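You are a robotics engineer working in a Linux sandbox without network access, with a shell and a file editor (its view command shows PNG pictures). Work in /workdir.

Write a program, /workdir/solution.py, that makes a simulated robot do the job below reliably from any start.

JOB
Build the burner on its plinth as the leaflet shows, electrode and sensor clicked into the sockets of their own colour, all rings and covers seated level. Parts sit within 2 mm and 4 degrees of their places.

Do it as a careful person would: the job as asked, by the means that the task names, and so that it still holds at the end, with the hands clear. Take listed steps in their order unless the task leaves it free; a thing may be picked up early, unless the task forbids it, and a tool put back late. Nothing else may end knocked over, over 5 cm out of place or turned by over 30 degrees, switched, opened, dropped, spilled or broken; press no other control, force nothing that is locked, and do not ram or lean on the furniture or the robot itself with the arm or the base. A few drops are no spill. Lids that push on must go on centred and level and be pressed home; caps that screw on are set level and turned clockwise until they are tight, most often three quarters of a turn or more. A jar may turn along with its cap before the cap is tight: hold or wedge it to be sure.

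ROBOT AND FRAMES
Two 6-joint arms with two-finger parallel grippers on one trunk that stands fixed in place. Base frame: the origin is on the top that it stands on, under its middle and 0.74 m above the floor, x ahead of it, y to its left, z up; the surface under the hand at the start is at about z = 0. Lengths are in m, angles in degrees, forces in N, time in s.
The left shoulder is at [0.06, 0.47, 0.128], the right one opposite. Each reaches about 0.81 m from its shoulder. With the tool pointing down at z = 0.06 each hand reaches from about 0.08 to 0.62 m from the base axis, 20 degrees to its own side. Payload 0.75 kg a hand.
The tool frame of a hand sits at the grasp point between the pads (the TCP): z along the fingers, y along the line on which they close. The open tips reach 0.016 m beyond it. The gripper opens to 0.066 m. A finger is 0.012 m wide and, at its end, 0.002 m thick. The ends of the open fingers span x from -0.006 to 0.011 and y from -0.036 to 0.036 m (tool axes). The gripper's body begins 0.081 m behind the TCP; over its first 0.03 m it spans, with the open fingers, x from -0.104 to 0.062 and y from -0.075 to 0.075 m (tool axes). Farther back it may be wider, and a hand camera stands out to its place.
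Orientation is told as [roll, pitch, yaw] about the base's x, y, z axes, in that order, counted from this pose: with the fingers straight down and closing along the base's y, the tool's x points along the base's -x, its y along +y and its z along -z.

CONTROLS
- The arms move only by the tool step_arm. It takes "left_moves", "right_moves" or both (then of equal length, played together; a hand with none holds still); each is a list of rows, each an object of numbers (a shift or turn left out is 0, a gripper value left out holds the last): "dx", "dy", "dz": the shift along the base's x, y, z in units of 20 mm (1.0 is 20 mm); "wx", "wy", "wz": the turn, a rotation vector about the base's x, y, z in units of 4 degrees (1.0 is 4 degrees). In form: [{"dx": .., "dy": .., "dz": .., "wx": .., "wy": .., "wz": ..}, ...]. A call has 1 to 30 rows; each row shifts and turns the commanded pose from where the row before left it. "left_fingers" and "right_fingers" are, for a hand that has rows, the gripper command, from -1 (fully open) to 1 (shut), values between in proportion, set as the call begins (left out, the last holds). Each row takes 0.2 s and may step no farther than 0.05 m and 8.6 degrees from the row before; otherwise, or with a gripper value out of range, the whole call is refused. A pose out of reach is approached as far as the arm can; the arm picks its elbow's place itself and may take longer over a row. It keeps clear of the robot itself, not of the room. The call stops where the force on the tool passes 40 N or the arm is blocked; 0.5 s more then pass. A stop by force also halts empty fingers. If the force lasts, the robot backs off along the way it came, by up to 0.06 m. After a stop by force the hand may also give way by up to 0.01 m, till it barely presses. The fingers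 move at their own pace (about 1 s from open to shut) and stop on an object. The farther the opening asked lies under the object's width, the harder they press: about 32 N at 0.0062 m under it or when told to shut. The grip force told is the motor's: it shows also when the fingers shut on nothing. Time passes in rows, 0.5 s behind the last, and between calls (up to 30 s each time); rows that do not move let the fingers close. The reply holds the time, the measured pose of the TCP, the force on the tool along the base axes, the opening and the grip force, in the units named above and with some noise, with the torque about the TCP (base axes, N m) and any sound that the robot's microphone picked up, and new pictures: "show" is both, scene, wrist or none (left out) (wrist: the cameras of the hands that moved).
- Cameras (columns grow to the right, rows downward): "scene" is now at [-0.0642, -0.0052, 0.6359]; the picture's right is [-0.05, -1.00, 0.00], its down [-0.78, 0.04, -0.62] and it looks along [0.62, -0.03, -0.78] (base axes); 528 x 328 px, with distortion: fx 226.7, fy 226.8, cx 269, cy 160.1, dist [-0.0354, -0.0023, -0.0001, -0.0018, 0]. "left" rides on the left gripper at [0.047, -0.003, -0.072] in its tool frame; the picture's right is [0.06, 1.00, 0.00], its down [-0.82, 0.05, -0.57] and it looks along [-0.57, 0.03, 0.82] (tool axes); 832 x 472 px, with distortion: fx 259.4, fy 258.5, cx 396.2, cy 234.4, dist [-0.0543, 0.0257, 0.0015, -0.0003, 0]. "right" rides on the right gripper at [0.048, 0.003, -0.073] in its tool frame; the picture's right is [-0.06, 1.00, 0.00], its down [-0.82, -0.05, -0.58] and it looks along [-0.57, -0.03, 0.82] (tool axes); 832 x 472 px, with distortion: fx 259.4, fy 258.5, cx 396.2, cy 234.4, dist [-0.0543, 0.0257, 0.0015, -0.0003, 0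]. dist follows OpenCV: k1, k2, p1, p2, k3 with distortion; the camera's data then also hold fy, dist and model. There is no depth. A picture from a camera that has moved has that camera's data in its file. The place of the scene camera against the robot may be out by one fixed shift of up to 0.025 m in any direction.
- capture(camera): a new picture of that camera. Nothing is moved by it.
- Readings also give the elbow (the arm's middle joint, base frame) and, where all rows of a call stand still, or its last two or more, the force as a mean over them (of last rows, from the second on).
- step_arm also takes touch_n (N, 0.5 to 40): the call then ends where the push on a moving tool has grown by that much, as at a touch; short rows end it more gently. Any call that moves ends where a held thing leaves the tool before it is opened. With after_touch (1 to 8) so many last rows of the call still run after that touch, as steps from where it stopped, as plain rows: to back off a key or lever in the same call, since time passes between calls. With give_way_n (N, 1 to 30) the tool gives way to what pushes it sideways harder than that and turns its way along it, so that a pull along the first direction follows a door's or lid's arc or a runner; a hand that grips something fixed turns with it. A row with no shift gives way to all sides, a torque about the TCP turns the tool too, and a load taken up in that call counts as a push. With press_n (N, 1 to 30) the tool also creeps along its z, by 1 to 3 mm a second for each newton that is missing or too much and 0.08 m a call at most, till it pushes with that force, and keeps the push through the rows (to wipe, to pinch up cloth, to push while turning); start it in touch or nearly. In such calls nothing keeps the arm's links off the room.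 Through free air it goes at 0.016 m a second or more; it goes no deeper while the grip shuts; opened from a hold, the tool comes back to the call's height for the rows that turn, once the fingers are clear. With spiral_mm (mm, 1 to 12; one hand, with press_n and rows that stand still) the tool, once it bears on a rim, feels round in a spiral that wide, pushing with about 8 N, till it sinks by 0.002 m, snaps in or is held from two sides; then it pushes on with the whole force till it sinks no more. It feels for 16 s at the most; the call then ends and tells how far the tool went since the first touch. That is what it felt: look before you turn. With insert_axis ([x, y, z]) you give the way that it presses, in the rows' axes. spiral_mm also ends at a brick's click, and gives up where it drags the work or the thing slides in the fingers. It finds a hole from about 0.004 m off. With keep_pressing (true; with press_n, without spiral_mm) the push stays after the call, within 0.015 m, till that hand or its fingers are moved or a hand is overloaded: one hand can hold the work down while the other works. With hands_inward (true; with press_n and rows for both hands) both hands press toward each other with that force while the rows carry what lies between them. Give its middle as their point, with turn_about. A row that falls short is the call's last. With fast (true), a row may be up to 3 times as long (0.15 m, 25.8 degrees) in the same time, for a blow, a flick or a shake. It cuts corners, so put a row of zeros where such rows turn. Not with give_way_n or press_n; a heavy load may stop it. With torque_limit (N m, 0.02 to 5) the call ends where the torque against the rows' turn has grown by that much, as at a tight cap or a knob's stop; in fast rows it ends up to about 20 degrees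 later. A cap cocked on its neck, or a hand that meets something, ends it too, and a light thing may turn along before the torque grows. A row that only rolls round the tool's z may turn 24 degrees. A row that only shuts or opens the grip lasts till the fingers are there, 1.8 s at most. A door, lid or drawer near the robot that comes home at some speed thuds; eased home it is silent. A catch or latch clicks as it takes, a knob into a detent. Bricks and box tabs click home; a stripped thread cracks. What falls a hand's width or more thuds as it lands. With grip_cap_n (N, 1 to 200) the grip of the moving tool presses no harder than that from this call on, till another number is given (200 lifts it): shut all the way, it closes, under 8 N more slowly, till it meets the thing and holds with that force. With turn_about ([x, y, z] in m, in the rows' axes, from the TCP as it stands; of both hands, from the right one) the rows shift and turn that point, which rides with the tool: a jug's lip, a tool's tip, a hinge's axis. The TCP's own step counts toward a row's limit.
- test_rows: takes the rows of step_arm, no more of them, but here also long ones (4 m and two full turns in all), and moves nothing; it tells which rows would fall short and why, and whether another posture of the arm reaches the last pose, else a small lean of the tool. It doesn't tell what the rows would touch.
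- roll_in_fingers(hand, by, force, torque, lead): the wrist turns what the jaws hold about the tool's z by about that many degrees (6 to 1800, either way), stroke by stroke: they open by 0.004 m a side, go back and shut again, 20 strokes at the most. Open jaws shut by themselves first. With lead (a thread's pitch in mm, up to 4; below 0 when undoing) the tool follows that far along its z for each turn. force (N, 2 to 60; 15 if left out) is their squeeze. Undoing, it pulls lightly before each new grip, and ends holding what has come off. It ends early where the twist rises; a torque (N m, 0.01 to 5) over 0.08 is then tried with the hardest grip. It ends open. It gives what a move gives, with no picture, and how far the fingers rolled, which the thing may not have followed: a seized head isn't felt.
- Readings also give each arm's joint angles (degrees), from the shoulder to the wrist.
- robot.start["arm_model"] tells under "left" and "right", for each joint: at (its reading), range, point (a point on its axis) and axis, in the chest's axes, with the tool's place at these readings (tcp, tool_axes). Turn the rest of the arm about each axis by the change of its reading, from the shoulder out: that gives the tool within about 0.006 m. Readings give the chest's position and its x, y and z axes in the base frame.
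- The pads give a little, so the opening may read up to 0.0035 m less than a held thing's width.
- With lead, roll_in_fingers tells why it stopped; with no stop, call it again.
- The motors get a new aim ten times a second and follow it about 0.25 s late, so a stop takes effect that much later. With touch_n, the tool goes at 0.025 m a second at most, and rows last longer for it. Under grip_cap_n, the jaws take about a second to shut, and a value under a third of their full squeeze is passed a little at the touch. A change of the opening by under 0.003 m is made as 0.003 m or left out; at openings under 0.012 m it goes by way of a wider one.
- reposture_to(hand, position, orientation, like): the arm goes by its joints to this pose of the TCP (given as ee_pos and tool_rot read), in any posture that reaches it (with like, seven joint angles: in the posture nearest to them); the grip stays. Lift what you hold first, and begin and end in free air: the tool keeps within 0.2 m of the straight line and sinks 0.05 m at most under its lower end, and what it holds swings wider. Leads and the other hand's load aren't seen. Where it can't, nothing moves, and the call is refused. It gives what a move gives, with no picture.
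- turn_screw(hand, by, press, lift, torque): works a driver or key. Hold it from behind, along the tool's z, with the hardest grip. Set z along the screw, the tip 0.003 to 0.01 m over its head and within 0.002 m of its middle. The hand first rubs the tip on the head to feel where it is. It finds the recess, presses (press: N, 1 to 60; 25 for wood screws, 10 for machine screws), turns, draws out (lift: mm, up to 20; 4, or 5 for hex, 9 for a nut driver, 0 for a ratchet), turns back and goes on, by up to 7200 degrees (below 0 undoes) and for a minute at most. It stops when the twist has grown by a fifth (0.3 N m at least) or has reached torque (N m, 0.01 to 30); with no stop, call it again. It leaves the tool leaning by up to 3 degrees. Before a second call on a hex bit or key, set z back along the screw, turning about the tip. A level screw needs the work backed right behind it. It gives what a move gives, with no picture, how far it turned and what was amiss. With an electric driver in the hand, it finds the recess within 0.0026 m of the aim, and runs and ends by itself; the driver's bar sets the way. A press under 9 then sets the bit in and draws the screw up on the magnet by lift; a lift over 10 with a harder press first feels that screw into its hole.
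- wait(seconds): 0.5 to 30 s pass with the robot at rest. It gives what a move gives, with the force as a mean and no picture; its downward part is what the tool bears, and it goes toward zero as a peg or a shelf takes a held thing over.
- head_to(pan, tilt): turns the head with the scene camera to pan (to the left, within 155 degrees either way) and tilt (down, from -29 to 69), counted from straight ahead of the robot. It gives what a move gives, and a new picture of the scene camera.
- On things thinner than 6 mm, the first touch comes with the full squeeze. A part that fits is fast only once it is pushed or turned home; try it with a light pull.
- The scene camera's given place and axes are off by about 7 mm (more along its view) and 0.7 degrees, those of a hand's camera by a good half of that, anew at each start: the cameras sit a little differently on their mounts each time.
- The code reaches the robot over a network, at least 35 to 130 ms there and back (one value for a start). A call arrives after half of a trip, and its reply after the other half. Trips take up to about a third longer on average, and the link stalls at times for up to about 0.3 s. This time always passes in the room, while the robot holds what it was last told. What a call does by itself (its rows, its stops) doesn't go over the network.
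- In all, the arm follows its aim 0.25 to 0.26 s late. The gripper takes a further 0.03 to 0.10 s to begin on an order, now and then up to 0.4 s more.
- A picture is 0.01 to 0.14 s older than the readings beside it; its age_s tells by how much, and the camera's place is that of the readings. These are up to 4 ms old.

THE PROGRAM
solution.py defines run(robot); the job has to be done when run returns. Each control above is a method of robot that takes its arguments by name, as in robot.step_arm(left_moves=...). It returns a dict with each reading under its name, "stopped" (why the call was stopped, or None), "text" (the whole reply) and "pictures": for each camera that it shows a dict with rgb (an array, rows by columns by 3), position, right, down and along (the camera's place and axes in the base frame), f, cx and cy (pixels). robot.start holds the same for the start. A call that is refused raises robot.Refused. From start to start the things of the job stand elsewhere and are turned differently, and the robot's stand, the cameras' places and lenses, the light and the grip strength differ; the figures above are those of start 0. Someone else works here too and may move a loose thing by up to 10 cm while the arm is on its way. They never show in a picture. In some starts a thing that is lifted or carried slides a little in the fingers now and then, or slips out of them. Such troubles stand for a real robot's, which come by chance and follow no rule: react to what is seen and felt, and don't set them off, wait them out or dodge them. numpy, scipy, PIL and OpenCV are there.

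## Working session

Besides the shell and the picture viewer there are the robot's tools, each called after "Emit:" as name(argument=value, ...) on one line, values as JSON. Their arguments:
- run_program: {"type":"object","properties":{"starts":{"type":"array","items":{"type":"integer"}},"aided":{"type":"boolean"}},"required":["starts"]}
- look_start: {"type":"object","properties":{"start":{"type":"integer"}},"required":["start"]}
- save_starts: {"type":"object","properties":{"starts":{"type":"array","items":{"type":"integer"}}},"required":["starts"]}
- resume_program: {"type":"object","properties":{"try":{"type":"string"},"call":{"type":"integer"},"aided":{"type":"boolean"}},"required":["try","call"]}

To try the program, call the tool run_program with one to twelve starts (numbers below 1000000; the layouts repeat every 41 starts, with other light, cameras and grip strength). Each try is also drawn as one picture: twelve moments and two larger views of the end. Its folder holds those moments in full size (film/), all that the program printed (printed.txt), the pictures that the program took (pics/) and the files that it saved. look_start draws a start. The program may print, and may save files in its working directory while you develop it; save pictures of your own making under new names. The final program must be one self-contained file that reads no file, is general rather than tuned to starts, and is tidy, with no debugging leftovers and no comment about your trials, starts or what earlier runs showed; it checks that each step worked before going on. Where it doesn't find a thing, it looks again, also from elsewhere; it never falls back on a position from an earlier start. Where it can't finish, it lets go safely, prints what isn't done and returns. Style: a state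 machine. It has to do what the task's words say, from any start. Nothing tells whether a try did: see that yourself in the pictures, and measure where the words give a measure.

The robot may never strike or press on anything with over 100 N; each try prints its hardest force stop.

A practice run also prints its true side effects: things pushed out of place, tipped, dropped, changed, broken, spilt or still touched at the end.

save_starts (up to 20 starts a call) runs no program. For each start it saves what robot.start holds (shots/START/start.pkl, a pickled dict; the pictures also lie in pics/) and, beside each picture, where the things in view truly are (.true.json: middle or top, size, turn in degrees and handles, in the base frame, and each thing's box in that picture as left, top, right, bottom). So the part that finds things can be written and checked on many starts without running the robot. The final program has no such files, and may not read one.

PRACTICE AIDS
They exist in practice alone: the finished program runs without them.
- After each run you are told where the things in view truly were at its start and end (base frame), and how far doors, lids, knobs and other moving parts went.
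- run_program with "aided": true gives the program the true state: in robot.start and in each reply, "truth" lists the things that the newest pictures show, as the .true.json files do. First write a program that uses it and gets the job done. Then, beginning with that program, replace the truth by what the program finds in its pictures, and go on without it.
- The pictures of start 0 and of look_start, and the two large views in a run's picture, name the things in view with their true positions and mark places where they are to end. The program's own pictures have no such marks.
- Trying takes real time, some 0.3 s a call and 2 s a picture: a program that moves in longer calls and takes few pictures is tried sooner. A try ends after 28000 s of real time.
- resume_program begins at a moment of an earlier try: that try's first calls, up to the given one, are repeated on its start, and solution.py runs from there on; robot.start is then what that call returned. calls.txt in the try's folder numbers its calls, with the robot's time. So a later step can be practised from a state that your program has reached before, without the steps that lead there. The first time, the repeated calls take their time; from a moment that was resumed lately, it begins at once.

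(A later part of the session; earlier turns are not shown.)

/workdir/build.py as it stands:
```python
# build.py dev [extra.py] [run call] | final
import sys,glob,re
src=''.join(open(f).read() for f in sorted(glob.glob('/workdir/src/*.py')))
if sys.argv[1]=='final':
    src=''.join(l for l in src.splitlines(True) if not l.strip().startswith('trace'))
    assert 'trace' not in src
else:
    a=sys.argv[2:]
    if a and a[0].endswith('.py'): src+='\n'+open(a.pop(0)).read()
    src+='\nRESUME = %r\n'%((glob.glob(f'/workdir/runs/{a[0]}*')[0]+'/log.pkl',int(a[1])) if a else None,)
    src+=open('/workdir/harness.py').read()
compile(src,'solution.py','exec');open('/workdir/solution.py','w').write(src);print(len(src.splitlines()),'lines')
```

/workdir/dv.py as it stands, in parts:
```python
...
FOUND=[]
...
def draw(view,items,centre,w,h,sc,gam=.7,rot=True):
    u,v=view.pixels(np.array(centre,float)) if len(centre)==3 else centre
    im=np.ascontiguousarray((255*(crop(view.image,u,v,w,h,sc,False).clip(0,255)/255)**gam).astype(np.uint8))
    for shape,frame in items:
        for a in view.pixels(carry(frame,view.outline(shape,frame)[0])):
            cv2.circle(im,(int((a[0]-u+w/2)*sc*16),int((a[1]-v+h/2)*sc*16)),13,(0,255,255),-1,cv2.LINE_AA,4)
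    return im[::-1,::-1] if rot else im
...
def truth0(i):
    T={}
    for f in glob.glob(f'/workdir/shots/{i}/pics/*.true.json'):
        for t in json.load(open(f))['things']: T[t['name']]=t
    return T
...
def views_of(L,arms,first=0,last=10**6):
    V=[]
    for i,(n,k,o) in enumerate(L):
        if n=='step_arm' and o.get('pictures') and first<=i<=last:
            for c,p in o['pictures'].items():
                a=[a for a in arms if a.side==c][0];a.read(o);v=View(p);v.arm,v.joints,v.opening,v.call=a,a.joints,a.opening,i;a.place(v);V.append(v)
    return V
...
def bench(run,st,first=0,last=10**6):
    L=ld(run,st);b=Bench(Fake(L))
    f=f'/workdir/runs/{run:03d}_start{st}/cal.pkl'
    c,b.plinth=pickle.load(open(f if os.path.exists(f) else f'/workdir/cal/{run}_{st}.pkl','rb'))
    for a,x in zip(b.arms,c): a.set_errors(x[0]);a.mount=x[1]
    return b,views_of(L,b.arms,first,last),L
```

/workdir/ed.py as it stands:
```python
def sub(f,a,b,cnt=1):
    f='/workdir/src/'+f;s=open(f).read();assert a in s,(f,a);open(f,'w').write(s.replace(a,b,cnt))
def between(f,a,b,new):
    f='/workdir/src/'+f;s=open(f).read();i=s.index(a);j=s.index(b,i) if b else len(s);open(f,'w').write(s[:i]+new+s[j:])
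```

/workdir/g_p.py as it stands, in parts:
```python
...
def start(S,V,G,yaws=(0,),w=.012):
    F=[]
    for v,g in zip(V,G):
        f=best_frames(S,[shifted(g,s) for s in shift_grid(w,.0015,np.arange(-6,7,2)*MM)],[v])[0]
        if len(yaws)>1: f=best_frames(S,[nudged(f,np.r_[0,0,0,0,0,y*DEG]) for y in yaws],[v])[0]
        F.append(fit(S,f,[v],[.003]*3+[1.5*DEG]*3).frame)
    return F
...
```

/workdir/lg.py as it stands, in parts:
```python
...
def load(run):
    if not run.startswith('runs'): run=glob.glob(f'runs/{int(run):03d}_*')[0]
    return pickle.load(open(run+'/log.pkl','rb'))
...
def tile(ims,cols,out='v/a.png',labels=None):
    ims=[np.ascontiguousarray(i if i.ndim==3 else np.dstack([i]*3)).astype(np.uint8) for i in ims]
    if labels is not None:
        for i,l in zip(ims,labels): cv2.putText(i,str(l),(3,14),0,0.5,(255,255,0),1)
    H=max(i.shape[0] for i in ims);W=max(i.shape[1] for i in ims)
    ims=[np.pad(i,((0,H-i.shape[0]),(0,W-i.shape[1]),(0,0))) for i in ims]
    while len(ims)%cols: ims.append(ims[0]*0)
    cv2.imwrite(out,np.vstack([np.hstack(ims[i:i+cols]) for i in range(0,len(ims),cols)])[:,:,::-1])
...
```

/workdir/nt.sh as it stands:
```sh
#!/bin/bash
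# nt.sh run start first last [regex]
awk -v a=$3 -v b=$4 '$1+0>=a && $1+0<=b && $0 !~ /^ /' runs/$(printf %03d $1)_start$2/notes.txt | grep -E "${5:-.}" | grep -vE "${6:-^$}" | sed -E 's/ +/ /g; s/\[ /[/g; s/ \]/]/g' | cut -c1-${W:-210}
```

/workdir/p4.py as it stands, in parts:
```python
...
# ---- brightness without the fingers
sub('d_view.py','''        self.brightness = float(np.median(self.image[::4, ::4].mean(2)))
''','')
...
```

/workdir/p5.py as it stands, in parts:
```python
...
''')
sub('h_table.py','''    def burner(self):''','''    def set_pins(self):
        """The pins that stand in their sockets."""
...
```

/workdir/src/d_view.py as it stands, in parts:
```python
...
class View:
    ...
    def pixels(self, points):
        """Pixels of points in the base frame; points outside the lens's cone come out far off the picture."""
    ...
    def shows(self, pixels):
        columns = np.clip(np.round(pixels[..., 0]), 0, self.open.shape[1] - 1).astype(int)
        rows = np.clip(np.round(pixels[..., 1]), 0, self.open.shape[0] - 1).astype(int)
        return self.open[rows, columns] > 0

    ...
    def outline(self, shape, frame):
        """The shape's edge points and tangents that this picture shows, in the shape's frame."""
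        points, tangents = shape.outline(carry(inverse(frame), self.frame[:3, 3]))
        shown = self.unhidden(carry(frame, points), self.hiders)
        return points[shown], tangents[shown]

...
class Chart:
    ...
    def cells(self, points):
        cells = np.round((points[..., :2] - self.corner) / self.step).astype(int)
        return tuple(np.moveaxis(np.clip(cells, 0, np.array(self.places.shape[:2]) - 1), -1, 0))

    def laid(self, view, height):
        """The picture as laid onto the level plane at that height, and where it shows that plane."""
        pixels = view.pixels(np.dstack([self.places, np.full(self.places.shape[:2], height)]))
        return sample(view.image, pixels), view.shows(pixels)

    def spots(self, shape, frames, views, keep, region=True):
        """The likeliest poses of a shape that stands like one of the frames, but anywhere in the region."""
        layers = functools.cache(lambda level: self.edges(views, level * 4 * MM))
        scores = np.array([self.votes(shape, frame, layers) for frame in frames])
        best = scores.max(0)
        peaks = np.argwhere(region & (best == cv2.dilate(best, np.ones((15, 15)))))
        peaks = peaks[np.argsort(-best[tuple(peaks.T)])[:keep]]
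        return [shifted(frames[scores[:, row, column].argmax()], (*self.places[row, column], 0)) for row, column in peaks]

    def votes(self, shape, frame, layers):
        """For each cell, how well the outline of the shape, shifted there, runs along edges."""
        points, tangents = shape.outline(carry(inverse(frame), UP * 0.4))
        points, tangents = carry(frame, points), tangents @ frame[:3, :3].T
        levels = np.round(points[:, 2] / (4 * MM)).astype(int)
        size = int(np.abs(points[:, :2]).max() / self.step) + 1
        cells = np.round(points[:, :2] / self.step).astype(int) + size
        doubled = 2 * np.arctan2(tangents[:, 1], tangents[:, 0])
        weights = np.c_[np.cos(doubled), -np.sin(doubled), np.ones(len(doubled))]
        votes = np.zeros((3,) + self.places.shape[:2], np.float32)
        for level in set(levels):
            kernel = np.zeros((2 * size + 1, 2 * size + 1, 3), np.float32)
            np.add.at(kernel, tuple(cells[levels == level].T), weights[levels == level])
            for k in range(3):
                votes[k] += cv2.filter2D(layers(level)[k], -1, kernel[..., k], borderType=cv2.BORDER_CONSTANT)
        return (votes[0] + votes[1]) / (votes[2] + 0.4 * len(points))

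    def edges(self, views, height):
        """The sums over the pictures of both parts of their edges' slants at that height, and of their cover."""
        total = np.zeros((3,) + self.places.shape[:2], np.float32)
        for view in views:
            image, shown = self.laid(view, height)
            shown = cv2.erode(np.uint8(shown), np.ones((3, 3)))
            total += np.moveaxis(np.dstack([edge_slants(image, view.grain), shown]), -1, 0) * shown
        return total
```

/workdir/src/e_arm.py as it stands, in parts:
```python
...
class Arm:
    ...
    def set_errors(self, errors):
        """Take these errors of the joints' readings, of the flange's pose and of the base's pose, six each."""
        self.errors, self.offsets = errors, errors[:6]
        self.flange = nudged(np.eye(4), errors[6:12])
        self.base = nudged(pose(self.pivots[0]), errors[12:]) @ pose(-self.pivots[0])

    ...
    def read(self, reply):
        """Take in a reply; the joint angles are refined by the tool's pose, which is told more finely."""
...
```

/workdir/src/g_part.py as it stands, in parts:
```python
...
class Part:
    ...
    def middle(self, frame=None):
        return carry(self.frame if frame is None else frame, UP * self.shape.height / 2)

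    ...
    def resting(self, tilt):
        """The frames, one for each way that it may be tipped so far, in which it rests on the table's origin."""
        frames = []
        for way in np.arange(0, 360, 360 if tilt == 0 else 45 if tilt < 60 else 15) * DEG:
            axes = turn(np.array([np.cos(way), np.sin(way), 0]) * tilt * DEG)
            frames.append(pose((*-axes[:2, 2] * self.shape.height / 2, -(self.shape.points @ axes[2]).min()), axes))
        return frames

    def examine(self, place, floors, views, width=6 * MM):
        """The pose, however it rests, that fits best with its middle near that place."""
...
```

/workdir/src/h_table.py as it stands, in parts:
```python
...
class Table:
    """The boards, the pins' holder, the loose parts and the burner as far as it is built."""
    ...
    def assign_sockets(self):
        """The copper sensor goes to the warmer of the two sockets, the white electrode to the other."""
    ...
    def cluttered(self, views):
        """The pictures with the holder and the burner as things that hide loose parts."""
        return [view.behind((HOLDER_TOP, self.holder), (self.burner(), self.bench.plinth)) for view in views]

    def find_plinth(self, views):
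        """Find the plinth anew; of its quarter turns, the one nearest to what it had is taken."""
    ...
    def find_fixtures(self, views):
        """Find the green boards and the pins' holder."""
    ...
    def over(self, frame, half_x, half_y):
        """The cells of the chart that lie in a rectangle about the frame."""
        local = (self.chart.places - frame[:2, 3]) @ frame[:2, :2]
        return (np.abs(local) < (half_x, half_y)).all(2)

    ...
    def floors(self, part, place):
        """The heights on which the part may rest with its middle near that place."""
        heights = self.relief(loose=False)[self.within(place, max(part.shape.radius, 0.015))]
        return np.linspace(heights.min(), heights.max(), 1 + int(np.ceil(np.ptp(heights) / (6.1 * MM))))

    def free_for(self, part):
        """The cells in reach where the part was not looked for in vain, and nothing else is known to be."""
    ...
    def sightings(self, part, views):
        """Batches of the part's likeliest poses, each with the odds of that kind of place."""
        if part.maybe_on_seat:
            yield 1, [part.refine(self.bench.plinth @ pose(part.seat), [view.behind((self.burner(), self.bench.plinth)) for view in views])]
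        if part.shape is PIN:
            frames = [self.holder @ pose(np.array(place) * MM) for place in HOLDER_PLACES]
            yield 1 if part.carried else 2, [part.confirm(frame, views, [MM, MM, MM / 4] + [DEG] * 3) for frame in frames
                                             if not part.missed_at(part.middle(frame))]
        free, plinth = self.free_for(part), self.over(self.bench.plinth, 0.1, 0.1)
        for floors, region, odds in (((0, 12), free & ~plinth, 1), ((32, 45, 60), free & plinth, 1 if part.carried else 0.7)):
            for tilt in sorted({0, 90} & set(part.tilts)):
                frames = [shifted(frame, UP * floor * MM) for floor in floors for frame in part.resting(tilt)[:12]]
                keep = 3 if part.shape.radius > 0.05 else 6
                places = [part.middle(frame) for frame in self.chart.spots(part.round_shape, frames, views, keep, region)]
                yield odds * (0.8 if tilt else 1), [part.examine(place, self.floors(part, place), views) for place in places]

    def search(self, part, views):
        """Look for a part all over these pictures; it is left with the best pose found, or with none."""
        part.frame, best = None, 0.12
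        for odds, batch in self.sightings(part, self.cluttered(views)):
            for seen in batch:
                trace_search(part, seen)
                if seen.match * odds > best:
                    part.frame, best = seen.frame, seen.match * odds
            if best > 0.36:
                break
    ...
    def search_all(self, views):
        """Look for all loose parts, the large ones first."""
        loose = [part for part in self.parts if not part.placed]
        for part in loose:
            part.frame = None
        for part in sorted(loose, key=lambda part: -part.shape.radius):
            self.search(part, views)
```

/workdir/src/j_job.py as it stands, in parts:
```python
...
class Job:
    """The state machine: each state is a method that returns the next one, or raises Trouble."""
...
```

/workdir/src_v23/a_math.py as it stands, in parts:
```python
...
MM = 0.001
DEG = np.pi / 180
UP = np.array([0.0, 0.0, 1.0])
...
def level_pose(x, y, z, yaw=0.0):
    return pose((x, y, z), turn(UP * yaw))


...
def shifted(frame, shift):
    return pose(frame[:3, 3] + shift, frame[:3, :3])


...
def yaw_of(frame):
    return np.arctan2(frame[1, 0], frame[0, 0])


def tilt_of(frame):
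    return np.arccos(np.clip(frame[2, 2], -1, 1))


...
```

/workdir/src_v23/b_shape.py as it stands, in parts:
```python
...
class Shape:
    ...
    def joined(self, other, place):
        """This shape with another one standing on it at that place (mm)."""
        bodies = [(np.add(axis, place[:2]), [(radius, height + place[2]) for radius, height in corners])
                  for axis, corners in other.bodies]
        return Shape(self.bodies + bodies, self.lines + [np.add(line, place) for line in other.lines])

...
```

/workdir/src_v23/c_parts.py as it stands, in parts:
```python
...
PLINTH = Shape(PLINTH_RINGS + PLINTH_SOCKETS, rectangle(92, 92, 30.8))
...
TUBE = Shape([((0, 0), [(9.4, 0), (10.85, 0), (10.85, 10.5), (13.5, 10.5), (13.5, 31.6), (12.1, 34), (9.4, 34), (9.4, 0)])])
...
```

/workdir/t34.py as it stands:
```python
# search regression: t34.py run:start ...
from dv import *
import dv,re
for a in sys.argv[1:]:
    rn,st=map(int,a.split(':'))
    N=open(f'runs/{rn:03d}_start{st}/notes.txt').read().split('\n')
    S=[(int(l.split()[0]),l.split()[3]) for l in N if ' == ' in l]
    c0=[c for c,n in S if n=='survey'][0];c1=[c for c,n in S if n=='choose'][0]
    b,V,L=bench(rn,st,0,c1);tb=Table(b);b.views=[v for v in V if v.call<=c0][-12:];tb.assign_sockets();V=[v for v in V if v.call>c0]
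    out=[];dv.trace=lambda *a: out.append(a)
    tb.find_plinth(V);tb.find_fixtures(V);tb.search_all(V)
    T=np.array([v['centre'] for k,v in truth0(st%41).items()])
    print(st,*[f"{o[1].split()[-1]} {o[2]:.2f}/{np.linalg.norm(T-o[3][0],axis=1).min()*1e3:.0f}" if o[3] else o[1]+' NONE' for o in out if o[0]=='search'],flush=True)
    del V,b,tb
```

```bash
cd /workdir; cat > t35.py <<'E'
from dv import *
import dv,re
rn,st=21,20
N=open(f'runs/{rn:03d}_start{st}/notes.txt').read().split('\n')
S=[(int(l.split()[0]),l.split()[3]) for l in N if ' == ' in l]
c0=[c for c,n in S if n=='survey'][0];c1=[c for c,n in S if n=='choose'][0]
b,V,L=bench(rn,st,0,c1);tb=Table(b);b.views=[v for v in V if v.call<=c0][-12:];tb.assign_sockets();V=[v for v in V if v.call>c0]
tb.find_plinth(V);tb.find_fixtures(V);tb.search_all(V)
T=truth0(20);print({k:v for k,v in T.items() if 'tube' in k})
F=sorted([s for p,s in FOUND if p.shape is TUBE],key=lambda s:-s.match);p=tb.parts[2]
for s in F[:8]: print(round(s.match,2),s.tint,p.middle(s.frame),round(tilt_of(s.frame)/DEG),s.count)
c=np.array([v['centre'] for k,v in T.items() if 'tube' in k][0])
true=min(F,key=lambda s:np.linalg.norm(p.middle(s.frame)-c));print('true',true.match,true.tint,p.middle(true.frame),tilt_of(true.frame)/DEG)
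ims=[]
for s in (true,F[0] if F[0] is not true else F[1]):
    m=p.middle(s.frame);W=sorted([v for v in V if v.shows(v.pixels(m))],key=lambda v:np.linalg.norm(v.frame[:3,3]-m))[:3]
    for v in W: ims+=[draw(v,[],m,64,64,4.4),draw(v,[(TUBE,s.frame)],m,64,64,4.4)]
tile(ims,6)
E
python3 t35.py; ./nt.sh 21 20 215 470 "search mix|inspect|last|SETB|plans|hold|reach" "== " | head -40
```

```text
{'mixing tube': {'name': 'mixing tube', 'centre': [0.225, 0.082, 0.013], 'size': [0.027, 0.027, 0.034], 'yaw': -180.0, 'tilt': 90, 'foot_top_z': [-0.005, 0.032], 'box': [449, 13, 495, 52]}}
0.31 [0.87 0.19] [ 0.53 -0.16  0.01] 96 543
0.3 [1.37 0.17] [ 0.51 -0.21  0.01] 94 556
0.28 [1.55 0.14] [ 0.34 -0.1   0.04] 93 369
0.26 [1.   0.19] [ 0.44 -0.09  0.05] 89 326
0.25 [0.88 0.25] [ 0.39 -0.11  0.03] 91 427
0.24 [1.   0.43] [0.48 0.1  0.02] 89 537
0.24 [0.91 0.22] [0.36 0.02 0.06] 87 390
0.24 [1.   0.21] [ 0.37 -0.01  0.04] 89 308
true 0.2271110800407449 [1.05 0.13] [ 0.34 -0.    0.04] 88.49039722351864
222 342.6 plans [(42.2, 'right', 60, 41), (42.6, 'right', 60, 41), (46.2, 'right', 55, 41), (46.2, 'right', 50, 41)]
228 355.8 inspect 0.2 [0.78 0.25] [7.471 -7.515 -2.986] [0.551 -0.159 0.01] 88.4
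228 355.8 SETBACK it is not where it was seen
255 389.6 search mixing tube 0.31 (array([0.523, 0.125, 0.016]), 4)
255 389.6 plans [(3.2, 'left', 18, 41), (3.2, 'left', 24, 41), (4.1, 'left', 24, 41), (4.1, 'left', 12, 41)]
262 430.3 inspect 0.32 [1.01 0.22] [10.968 9.889 -0.096] [0.535 0.118 0.015] 87.5
262 430.3 plans [(26.9, 'left', 55, 41), (27.0, 'left', 55, 41), (27.2, 'left', 60, 41), (27.8, 'left', 60, 41)]
267 445.1 last look 0.13 0.14 [1.48 0.31] [-0.3 2.6 -3.6][0.26 0.05 -0.73]
267 445.1 SETBACK it was moved
294 479.9 search mixing tube 0.33 (array([0.334, -0.025, 0.045]), 92)
294 479.9 plans [(28.4, 'right', 55, 41), (28.4, 'right', 50, 41), (29.3, 'right', 55, 41), (29.8, 'right', 55, 41)]
300 517.5 inspect 0.21 [1.05 0.17] [0.819 -7.741 1.67] [0.334 -0.033 0.029] 3.5
300 517.5 SETBACK it is not where it was seen
327 552.7 search mixing tube 0.36 (array([0.22 , 0.08 , 0.015]), 89)
327 552.7 plans [(17.3, 'left', 60, 41), (17.5, 'left', 60, 41), (18.4, 'right', 60, 41), (19.7, 'left', 55, 41)]
329 585.2 allows left hand would fall short: row 13, 14, 15 (row 13: the arm would meet the robot's body; short by 0.011 m and 2.0 degrees; no clear posture reaches the last pose from here; it does with the too
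335 592.8 inspect 0.36 [1.14 0.28] [0.757 1.393 -2.206] [0.221 0.099 0.012] 87.7
335 592.8 plans [(16.8, 'left', 60, 41), (17.7, 'left', 60, 41), (18.2, 'left', 55, 41), (19.3, 'right', 60, 36)]
340 602.1 last look 0.35 0.34 [1.23 0.29] [-0.4 1. -4.5][4.16 0.04 0.43]
342 604.5 reach [0.9 0.9 -0.5][-0.27 0.16 -0.11]
346 610.2 hold 0.14 69 [-0.6 -0.3 -1.][-0.2 -0.13 0.34] slid 0.27 [2.7 0.4 -4.2][0.12 7.49 -0.24]
349 616.8 hold 0.36 69 [-0.1 0.2 0.][0.1 -0.94 -0.23] slid 0.36 [-0.1 0.2 0.][0.1 -0.94 -0.23]
354 622.2 hold 0.37 52 [0.1 0.1 -0.1][0.12 -0.58 -0.28] slid 0.4 [-2.1 0.4 1.7][0.04 -6.94 -0.09]
357 624.9 hold 0.36 59 [0. 0.1 -0.1][0.13 -0.84 -0.3] slid 0.36 [0. 0.1 -0.1][0.13 -0.84 -0.3]
361 629.6 hold 0.41 62 [-0.2 0.2 0.1][0.07 -1. -0.16] slid 0.41 [-0.2 0.2 0.1][0.07 -1. -0.16]
367 637.0 hold 0.35 53 [-0.4 0.2 -0.9][-0. -1.43 -0.] slid 0.38 [-0.6 0.2 -0.8][0.01 -2.37 -0.02]
372 643.8 hold 0.32 54 [-0.6 0.1 -0.7][0.09 -0.98 -0.19] slid 0.34 [-1.7 0.2 0.1][0.2 -4.42 -0.37]
383 655.5 hold 0.16 50 [0.4 0.2 0.2][0.09 0.55 -0.18] slid 0.24 [0. 0.2 -1.9][0.14 1.3 -0.29]
393 666.8 hold 0.25 54 [0.5 0.2 0.3][-0. -0.9 0.01] slid 0.28 [-0.2 0.3 1.3][0.14 -2.74 -0.29]
403 677.6 hold 0.22 55 [-0. -0.1 -0.1][0.03 -0.28 -0.06] slid 0.21 [-5.3 0.3 3.3][0.13 -8.96 -0.23]
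415 690.3 hold 0.34 52 [-0.9 -0.1 -0.8][0.05 -0.87 -0.11] slid 0.34 [-1. -0.1 -0.7][0.06 -1.65 -0.13]
418 693.9 hold 0.26 54 [-0. -0.1 0.][0.03 0.01 -0.06] slid 0.34 [-2. 0. 0.4][0.07 -2.96 -0.13]
418 693.9 SETBACK it does not go home
423 699.6 hold 0.25 64 [-0.9 -0.1 -0.6][-0.02 -0.47 0.03] slid 0.26 [-1.1 -0.1 -0.5][0.01 -1.07 -0.03]
426 702.3 hold 0.29 55 [-0.9 -0.1 -0.7][0.04 -0.44 -0.08] slid 0.31 [-1.7 0.2 2.9][-0.22 -7.25 0.41]
430 707.0 hold 0.35 50 [-0.8 -0.1 -0.8][0.07 -0.57 -0.15] slid 0.36 [-1. -0.1 -0.7][0.09 -1.47 -0.18]
442 720.3 hold 0.28 45 [0.1 -0.1 0.][-0.17 -1.03 0.32] slid 0.25 [-0.9 0.1 1.1][-0.14 -3.46 0.25]
452 731.7 hold 0.2 51 [-0.7 0.2 -0.7][0.18 0.27 -0.35] slid 0.32 [0.1 0. -1.8][0.14 1.15 -0.27]
458 739.4 hold 0.26 57 [-0.7 0.2 -0.8][0.15 -0.36 -0.31] slid 0.28 [-1.8 0.3 0.3][0.11 -2.85 -0.21]
```

View /workdir/v/a.png

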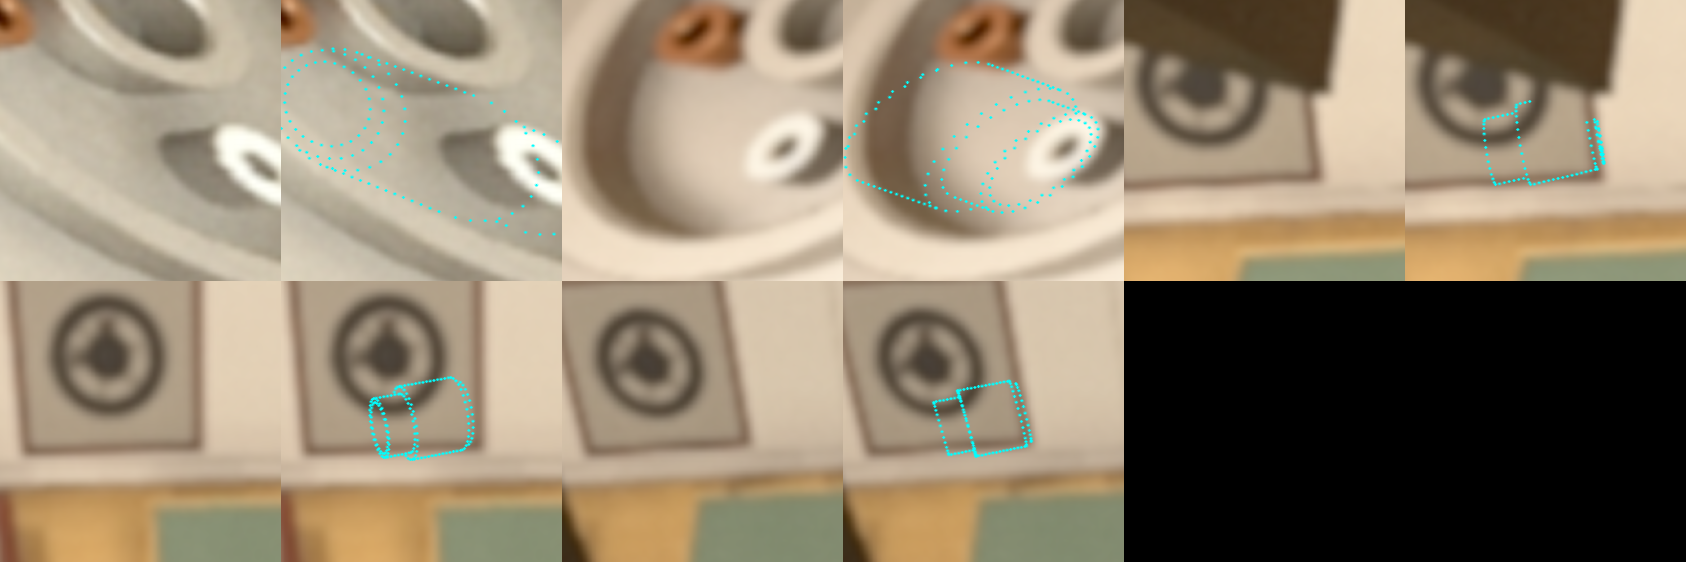

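```bash
cd /workdir; cat > t36.py <<'E'
from dv import *
import dv,re
rn,st=21,20
b,V,L=bench(rn,st,0,340);tb=Table(b);b.views=V[:12];tb.assign_sockets();W=[v for v in V if 30<v.call<70];C=[v for v in V if 330<v.call]
print([v.call for v in W],b.plinth[:3,3],yaw_of(b.plinth)/DEG)
tb.find_fixtures(W);p=tb.parts[2];c=np.array([.221,.09,.013]);ims=[]
print(tb.free_for(p)[tb.chart.cells(c)],tb.over(b.plinth,.1,.1)[tb.chart.cells(c)])
s=p.examine(c,[0],tb.cluttered(W),12*MM);print(s.match,s.tint,p.middle(s.frame),s.frame[:3,2])
for v in sorted([v for v in W if v.shows(v.pixels(c))],key=lambda v:np.linalg.norm(v.frame[:3,3]-c))[:3]: ims+=[draw(v,[],c,80,80,3.5),draw(v,[(TUBE,s.frame)],c,80,80,3.5)]
s=p.examine(np.array([.221,.099,.013]),[0],tb.cluttered(C[:2]),9*MM);print(s.match,s.tint,p.middle(s.frame),s.frame[:3,2])
for v in C[:3]: ims+=[draw(v,[],p.middle(s.frame),110,110,2.55),draw(v,[(TUBE,s.frame)],p.middle(s.frame),110,110,2.55)]
tile(ims,6)
E
python3 t36.py
```

```text
[32, 35, 38, 41, 47, 50, 53, 56, 60, 63, 66, 69] [ 0.37 -0.02  0.  ] 6.70702316282997
True False
0.4027232004522368 [0.83 0.34] [0.22 0.08 0.01] [ 0.02 -1.    0.02]
0.19821420231743742 [1.01 0.39] [0.23 0.1  0.01] [-1.   -0.03  0.04]
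```

View /workdir/v/a.png

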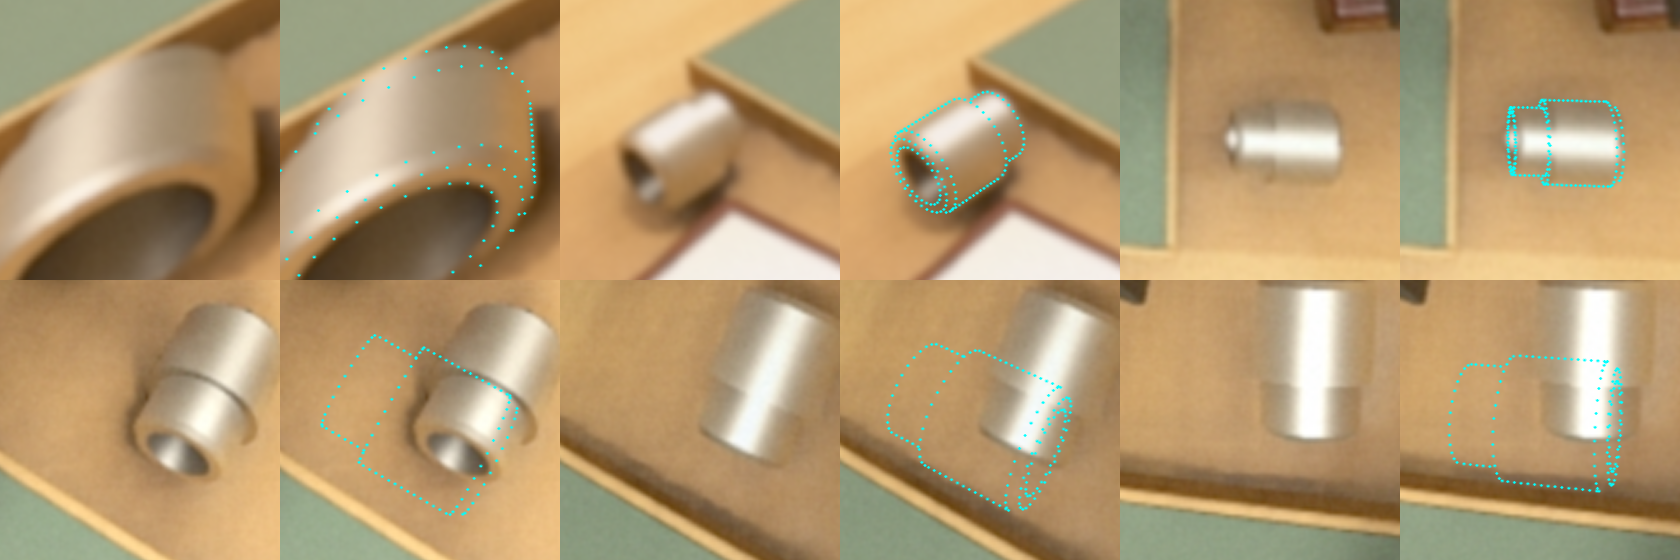

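```bash
cd /workdir; cat > t37.py <<'E'
from dv import *
import dv,re
rn,st=21,20
N=open(f'runs/{rn:03d}_start{st}/notes.txt').read().split('\n')
S=[(int(l.split()[0]),l.split()[3]) for l in N if ' == ' in l]
b,V,L=bench(rn,st,0,46);tb=Table(b);b.views=V[:12];tb.assign_sockets();p=tb.parts[2];c=np.array([.221,.081,.013])
for (c0,n),(c1,_) in zip(S,S[1:]):
    if n!='survey' or c0>330: continue
    W=views_of(L,b.arms,c0+1,c1);tb.find_fixtures(W);W=tb.cluttered(W)
    free=tb.free_for(p)&~tb.over(b.plinth,.1,.1)
    frames=[shifted(f,UP*fl*MM) for fl in (0,12) for f in p.resting(90)[:12]]
    P=np.array([p.middle(f) for f in tb.chart.spots(p.round_shape,frames,W,300,free)])
    d=np.linalg.norm(P[:,:2]-c[:2],axis=1);near=np.flatnonzero(d<.015)
    t=time.time();m=[round(p.examine(P[i],tb.floors(p,P[i]),W).match,2) for i in near[:3]]
    print(c0,len(W),near,d[near]*1e3,m,time.time()-t,'x<.47 rank',(P[:near[0],0]<.47).sum() if len(near) else None)
E
python3 t37.py; python3 - <<'E'
from dv import *
X=[]
for i in range(41):
    T=truth0(i)
    if T: X.append((i,)+tuple(round(x,2) for k,v in T.items() if k=='mixing tube' for x in (*v['centre'],v.get('tilt',0))))
print(X)
print(max(v['centre'][0] for i in range(41) for k,v in truth0(i).items() if any(w in k for w in ('tube','ring','crown','cover','head'))))
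E
```

```text
44 8 [133] [1.] [np.float64(0.4)] 0.49009013175964355 x<.47 rank 116
228 8 [99] [1.] [np.float64(0.38)] 0.4761478900909424 x<.47 rank 85
267 8 [70] [1.] [np.float64(0.39)] 0.48407793045043945 x<.47 rank 68
300 8 [69] [1.] [np.float64(0.36)] 0.4752166271209717 x<.47 rank 66
[(0, 0.16, 0.09, 0.02, 0), (1, 0.15, 0.16, 0.02, 0), (2, 0.19, 0.12, 0.03, 0), (3, 0.15, -0.02, 0.02, 0), (4, 0.16, 0.11, 0.02, 0), (5, 0.17, 0.07, 0.02, 0), (6, 0.21, 0.08, 0.03, 0), (7, 0.15, 0.17, 0.02, 0), (8, 0.15, -0.06, 0.02, 0), (9, 0.23, 0.17, 0.03, 0), (10, 0.25, 0.15, 0.03, 0), (11, 0.15, 0.17, 0.02, 0), (12, 0.17, 0.03, 0.02, 0), (13, 0.21, 0.09, 0.03, 0), (14, 0.15, -0.18, 0.02, 0), (15, 0.15, 0.1, 0.02, 0), (16, 0.19, 0.15, 0.03, 0), (17, 0.15, 0.14, 0.02, 0), (18, 0.22, 0.15, 0.03, 0), (19, 0.17, 0.08, 0.02, 0), (20, 0.23, 0.08, 0.01, 90), (21, 0.16, 0.14, 0.02, 0), (22, 0.16, 0.16, 0.02, 0), (23, 0.16, -0.06, 0.02, 0), (24, 0.2, 0.09, 0.03, 0), (25, 0.17, 0.03, 0.02, 0), (26, 0.16, 0.1, 0.02, 0), (27, 0.17, -0.03, 0.02, 0), (28, 0.16, -0.04, 0.02, 0), (29, 0.21, 0.15, 0.03, 0), (30, 0.15, -0.03, 0.02, 0), (31, 0.16, 0.11, 0.02, 0), (32, 0.22, 0.16, 0.03, 0), (33, 0.15, 0.13, 0.02, 0), (34, 0.15, 0.09, 0.02, 0), (35, 0.16, 0.04, 0.02, 0), (36, 0.17, 0.13, 0.02, 0), (37, 0.23, 0.13, 0.03, 0), (38, 0.16, 0.14, 0.02, 0), (39, 0.16, 0.05, 0.02, 0), (40, 0.24, 0.14, 0.03, 0)]
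0.471
```

```bash
cd /workdir; cat > p7.py <<'E'
from ed import *
sub('d_view.py','''        best = scores.max(0)
        peaks = np.argwhere(region & (best == cv2.dilate(best, np.ones((15, 15)))))
        peaks = peaks[np.argsort(-best[tuple(peaks.T)])[:keep]]
        return [shifted(frames[scores[:, row, column].argmax()], (*self.places[row, column], 0)) for row, column in peaks]
''','''        return [shifted(frames[scores[:, row, column].argmax()], (*self.places[row, column], 0))
                for row, column in self.peaks(scores.max(0), keep, region)]

    def blobs(self, radius, length, views, keep, region):
        """The places where a lying thing of that size stands out most by its colour from all that is round it."""
        colours, cover = 0, 1e-3
        for view in views:
            image, shown = self.laid(view, radius)
            colours, cover = colours + shown[..., None] * np.log(image / view.brightness + 0.1), cover + shown[..., None]
        colours = cv2.GaussianBlur(np.float32(colours / cover), (0, 0), 0.4 * radius / self.step)
        colours -= 0.8 * colours.mean(2, keepdims=True)
        reach, ways = (length / 2 + 0.012) / self.step, np.arange(0, 360, 30) * DEG
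        contrasts = [np.linalg.norm(colours - np.roll(colours, (int(reach * np.cos(way)), int(reach * np.sin(way))), (0, 1)), axis=2)
                     for way in ways]
        return [np.append(self.places[row, column], radius)
                for row, column in self.peaks(np.min(contrasts, 0), keep, region & (cover[..., 0] > 1))]

    @staticmethod
    def peaks(scores, keep, region):
        """The cells of the highest local peaks in the region."""
        cells = np.argwhere(region & (scores == cv2.dilate(scores, np.ones((15, 15)))))
        return cells[np.argsort(-scores[tuple(cells.T)])[:keep]]
''')
E
python3 p7.py; cat > t38.py <<'E'
from dv import *
import dv,re
rn,st=21,20
N=open(f'runs/{rn:03d}_start{st}/notes.txt').read().split('\n')
S=[(int(l.split()[0]),l.split()[3]) for l in N if ' == ' in l]
b,V,L=bench(rn,st,0,46);tb=Table(b);b.views=V[:12];tb.assign_sockets();p=tb.parts[2];c=np.array([.221,.081,.013])
for (c0,n),(c1,_) in zip(S,S[1:]):
    if n!='survey' or c0>330: continue
    W=views_of(L,b.arms,c0+1,c1);tb.find_fixtures(W);W=tb.cluttered(W)
    if c0<50: tb.search_all(W)
    free=tb.free_for(p)&~tb.over(b.plinth,.1,.1)
    P=np.array(tb.chart.blobs(TUBE.radius,TUBE.height,W,100,free))
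    d=np.linalg.norm(P[:,:2]-c[:2],axis=1);near=np.flatnonzero(d<.02)
    t=time.time();m=[round(p.examine(P[i],tb.floors(p,P[i]),W,9*MM).match,2) for i in near[:3]]
    print(c0,len(W),near,d[near]*1e3,m,time.time()-t,'x<.5 rank',(P[:near[0],0]<.5).sum() if len(near) else None,P[:8,:2].tolist() and P[:8,:2].round(2).tolist())
E
python3 t38.py
```

```text
44 8 [ 0 21] [ 3.16 15.01] [np.float64(0.4), np.float64(0.3)] 1.0119259357452393 x<.5 rank 0 [[0.22, 0.08], [0.08, -0.67], [0.14, -0.64], [0.33, -0.63], [0.16, -0.72], [0.24, -0.54], [0.13, -0.66], [0.3, -0.57]]
228 8 [ 0 22] [ 3.16 15.01] [np.float64(0.39), np.float64(0.29)] 1.0008859634399414 x<.5 rank 0 [[0.22, 0.08], [0.14, -0.64], [0.07, -0.68], [0.33, -0.63], [0.16, -0.72], [0.24, -0.55], [0.16, -0.62], [0.13, -0.66]]
267 8 [ 0 18] [ 3.16 15.01] [np.float64(0.39), np.float64(0.34)] 1.0084922313690186 x<.5 rank 0 [[0.22, 0.08], [0.33, -0.63], [0.14, -0.64], [0.16, -0.72], [0.3, -0.58], [0.24, -0.54], [0.13, -0.66], [0.14, -0.7]]
300 8 [0] [3.16] [np.float64(0.36)] 0.5381431579589844 x<.5 rank 0 [[0.22, 0.08], [0.14, -0.64], [0.08, -0.64], [0.34, -0.64], [0.11, -0.68], [0.16, -0.62], [0.24, -0.54], [0.3, -0.57]]
```

```bash
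cd /workdir; cat > p8.py <<'E'
from ed import *
sub('h_table.py','''        for floors, region, odds in (((0, 12), free & ~plinth, 1), ((32, 45, 60), free & plinth, 1 if part.carried else 0.7)):
            for tilt in sorted({0, 90} & set(part.tilts)):
                frames = [shifted(frame, UP * floor * MM) for floor in floors for frame in part.resting(tilt)[:12]]
                keep = 3 if part.shape.radius > 0.05 else 6
                places = [part.middle(frame) for frame in self.chart.spots(part.round_shape, frames, views, keep, region)]
                yield odds * (0.8 if tilt else 1), [part.examine(place, self.floors(part, place), views) for place in places]
''','''        for floors, region, odds in (((0, 12), free & ~plinth, 1), ((32, 45, 60), free & plinth, 1 if part.carried else 0.7)):
            for share, places in self.likely_places(part, views, floors, region):
                yield odds * share, [part.examine(place, self.floors(part, place), views) for place in places]

    def likely_places(self, part, views, floors, region):
        """Batches of places in the region, each with its odds: by the upright outline, by colour, by the lying outline."""
        def by_outline(tilt):
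            frames = [shifted(frame, UP * floor * MM) for floor in floors for frame in part.resting(tilt)[:12]]
            keep = 3 if part.shape.radius > 0.05 else 6
            return [part.middle(frame) for frame in self.chart.spots(part.round_shape, frames, views, keep, region)]

        yield 1, by_outline(0)
        if 90 in part.tilts:
            yield 1, self.chart.blobs(part.shape, floors[0] * MM, views, 4, region)
            yield 0.8, by_outline(90)
''')
sub('d_view.py','''    def blobs(self, radius, length, views, keep, region):
        """The places where a lying thing of that size stands out most by its colour from all that is round it."""
        colours, cover = 0, 1e-3
''','''    def blobs(self, shape, floor, views, keep, region):
        """The places where something of the size of the lying shape stands out most by its colour from all round it."""
        colours, cover, height = 0, 1e-3, floor + shape.radius
''')
sub('d_view.py','self.laid(view, radius)','self.laid(view, height)')
sub('d_view.py','0.4 * radius / self.step','0.4 * shape.radius / self.step')
sub('d_view.py','(length / 2 + 0.012)','(shape.height / 2 + 0.012)')
sub('d_view.py','np.append(self.places[row, column], radius)','np.append(self.places[row, column], height)')
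E
python3 p8.py; python3 t34.py 21:20; head -3 runs/023_start60/calls.txt | cut -c1-150; sed -n 326,330p runs/023_start60/calls.txt | cut -c1-150; ./nt.sh 23 60 322 330; ./nt.sh 23 60 0 50 sockets
cat > ex14.py <<'E'
# resume with the state of an earlier try: calibration taken from its folder, first parts placed
import pickle as _p
_D, _PLACED, _LATCHED = '/workdir/runs/023_start60/', 4, 0
def run(robot):
    now = robot.start
    robot.start = dict(_p.load(open(_D + 'log.pkl', 'rb'))[0][2])
    for c in ('left', 'right'): robot.start['pictures'][c]['rgb'] = np.zeros((472, 832, 3), np.uint8)
    job = Job(robot); b = job.bench
    cal, b.plinth = _p.load(open(_D + 'cal.pkl', 'rb'))
    for a, (e, m) in zip(b.arms, cal):
        a.set_errors(e); a.mount = m; a.read(now); a.aim, a.command, a.sag = a.joints, a.reading, np.zeros(6)
    def calibrate():
        t = job.table
        for part, s in zip(t.parts, _p.load(open('/workdir/snaps/holds_23_60.pkl', 'rb'))[0]['seats']):
            part.seat = s
        t.stages = [PLINTH]
        for part in t.parts: t.stages.append(t.stages[-1].joined(part.shape, part.seat / MM))
        for part in t.parts[:_PLACED]: part.placed = True
        t.holder = level_pose(0.4, -0.4, 0); job.calibrated = True; b.ear.latched = _LATCHED; job.arm = b.arms[0]; job.part = t.parts[3]
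        return job.survey
    job.calibrate = calibrate
    job.run()
E
python3 build.py dev ex14.py
```

```text
20 ring 0.58/4 head 0.52/5 ring 0.52/6 cover 0.69/6 crown 0.57/4 tube 0.40/5 electrode 0.82/3 sensor 0.83/4
1 3.6 s step_arm
2 5.8 s step_arm
3 6.9 s head_to
326 443.1 s step_arm
327 446.1 s test_rows
328 449.7 s step_arm
329 450.5 s step_arm
330 450.6 s test_rows
322 439.3 swing left [0.4 0.3 -10.5][0.92 0.87 0.16] q [74. 33. 60. -23. 83. 10.]
325 442.4 swing left [-0.7 0.1 -1.9][0.46 0.08 -0.26] q [54. 34. 61. 17. 83. -14.]
326 443.1 plinth 0.61 595 [-0.6 -0. -0.7][0.02 0.44 0.09]
326 443.1 verify 0.5 [1.19 0.17] [-0.1 -0.3 -0.][-0.15 -0.54 0.3] level 0.5 [-0.169 -0.329 0.033]
326 443.1 == choose spoked head
326 443.1 plans [(1.1, 'left', 0, 26), (1.1, 'left', 0, 26), (1.2, 'left', 0, 26), (1.2, 'left', 0, 26)]
326 443.1 == inspect brass ring
328 449.7 swing left [-1.5 0.9 -14.7][1.82 1.1 -0.17] q [48. -23. 138. -24. 67. 32.]
44 85.1 sockets [0.16 0.49]
1849 lines
```

Emit:
resume_program(try="023_start60", call=326)

```text
start 60: the program ran to its end; ended at 788 s after 262 calls; force stops 0; side effects: none; picture: runs/024_start60/film.png
truly, at the start (base frame, m): burner plinth middle [0.3, -0.02, 0.023], turned -90.0 degrees; mixing tube middle [0.171, 0.083, 0.017], turned -179.0 degrees; spoked burner head middle [0.41, 0.2, 0.023], turned -50.0 degrees; brass flame ring middle [0.267, 0.379, 0.019], turned -114.0 degrees; black cover ring middle [0.392, -0.221, 0.019], turned -110.0 degrees; small brass crown middle [0.18, -0.359, 0.019], turned 115.0 degrees; small black cover middle [0.237, -0.269, 0.02], turned 27.0 degrees; spark electrode middle [0.435, -0.385, 0.036], turned -90.0 degrees; flame sensor middle [0.375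, -0.385, 0.036], turned -90.0 degrees; burner ring board middle [0.34, 0.26, 0.006], turned -90.0 degrees; burner leaflet middle [0.62, 0.0, 0.133], turned -90.0 degrees; burner parts board middle [0.34, -0.3, 0.012], turned -90.0 degrees
truly, at the end (base frame, m): burner plinth middle [0.299, -0.019, 0.023], turned -90.0 degrees; mixing tube middle [0.299, -0.018, 0.05], turned 124.0 degrees; spoked burner head middle [0.299, -0.018, 0.05], turned -90.0 degrees; brass flame ring middle [0.299, -0.017, 0.062], turned -123.0 degrees; black cover ring middle [0.298, -0.018, 0.07], turned -73.0 degrees; small brass crown middle [0.299, -0.017, 0.065], turned -27.0 degrees; small black cover middle [0.298, -0.017, 0.076], turned 16.0 degrees; spark electrode middle [0.299, 0.014, 0.056], turned -52.0 degrees; flame sensor middle [0.332, -0.018, 0.056], turned -86.0 degrees; burner parts board middle [0.34, -0.3, 0.012], turned -90.0 degrees; burner ring board middle [0.34, 0.26, 0.006], turned -90.0 degrees; teal t-shirt middle [0.246, -0.648, 0.022], its own corners (two of the hem, then the upper outer ends) [[0.269, -0.698, 0.003], [0.24, -0.644, 0.002], [0.307, -0.615, 0.001], [0.131, -0.692, 0.001]], the middle of its top edge [0.21, -0.603, 0.002], 22% lying open
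The burner is built.
```

```bash
cd /workdir; python3 build.py dev
```

```text
1826 lines
```

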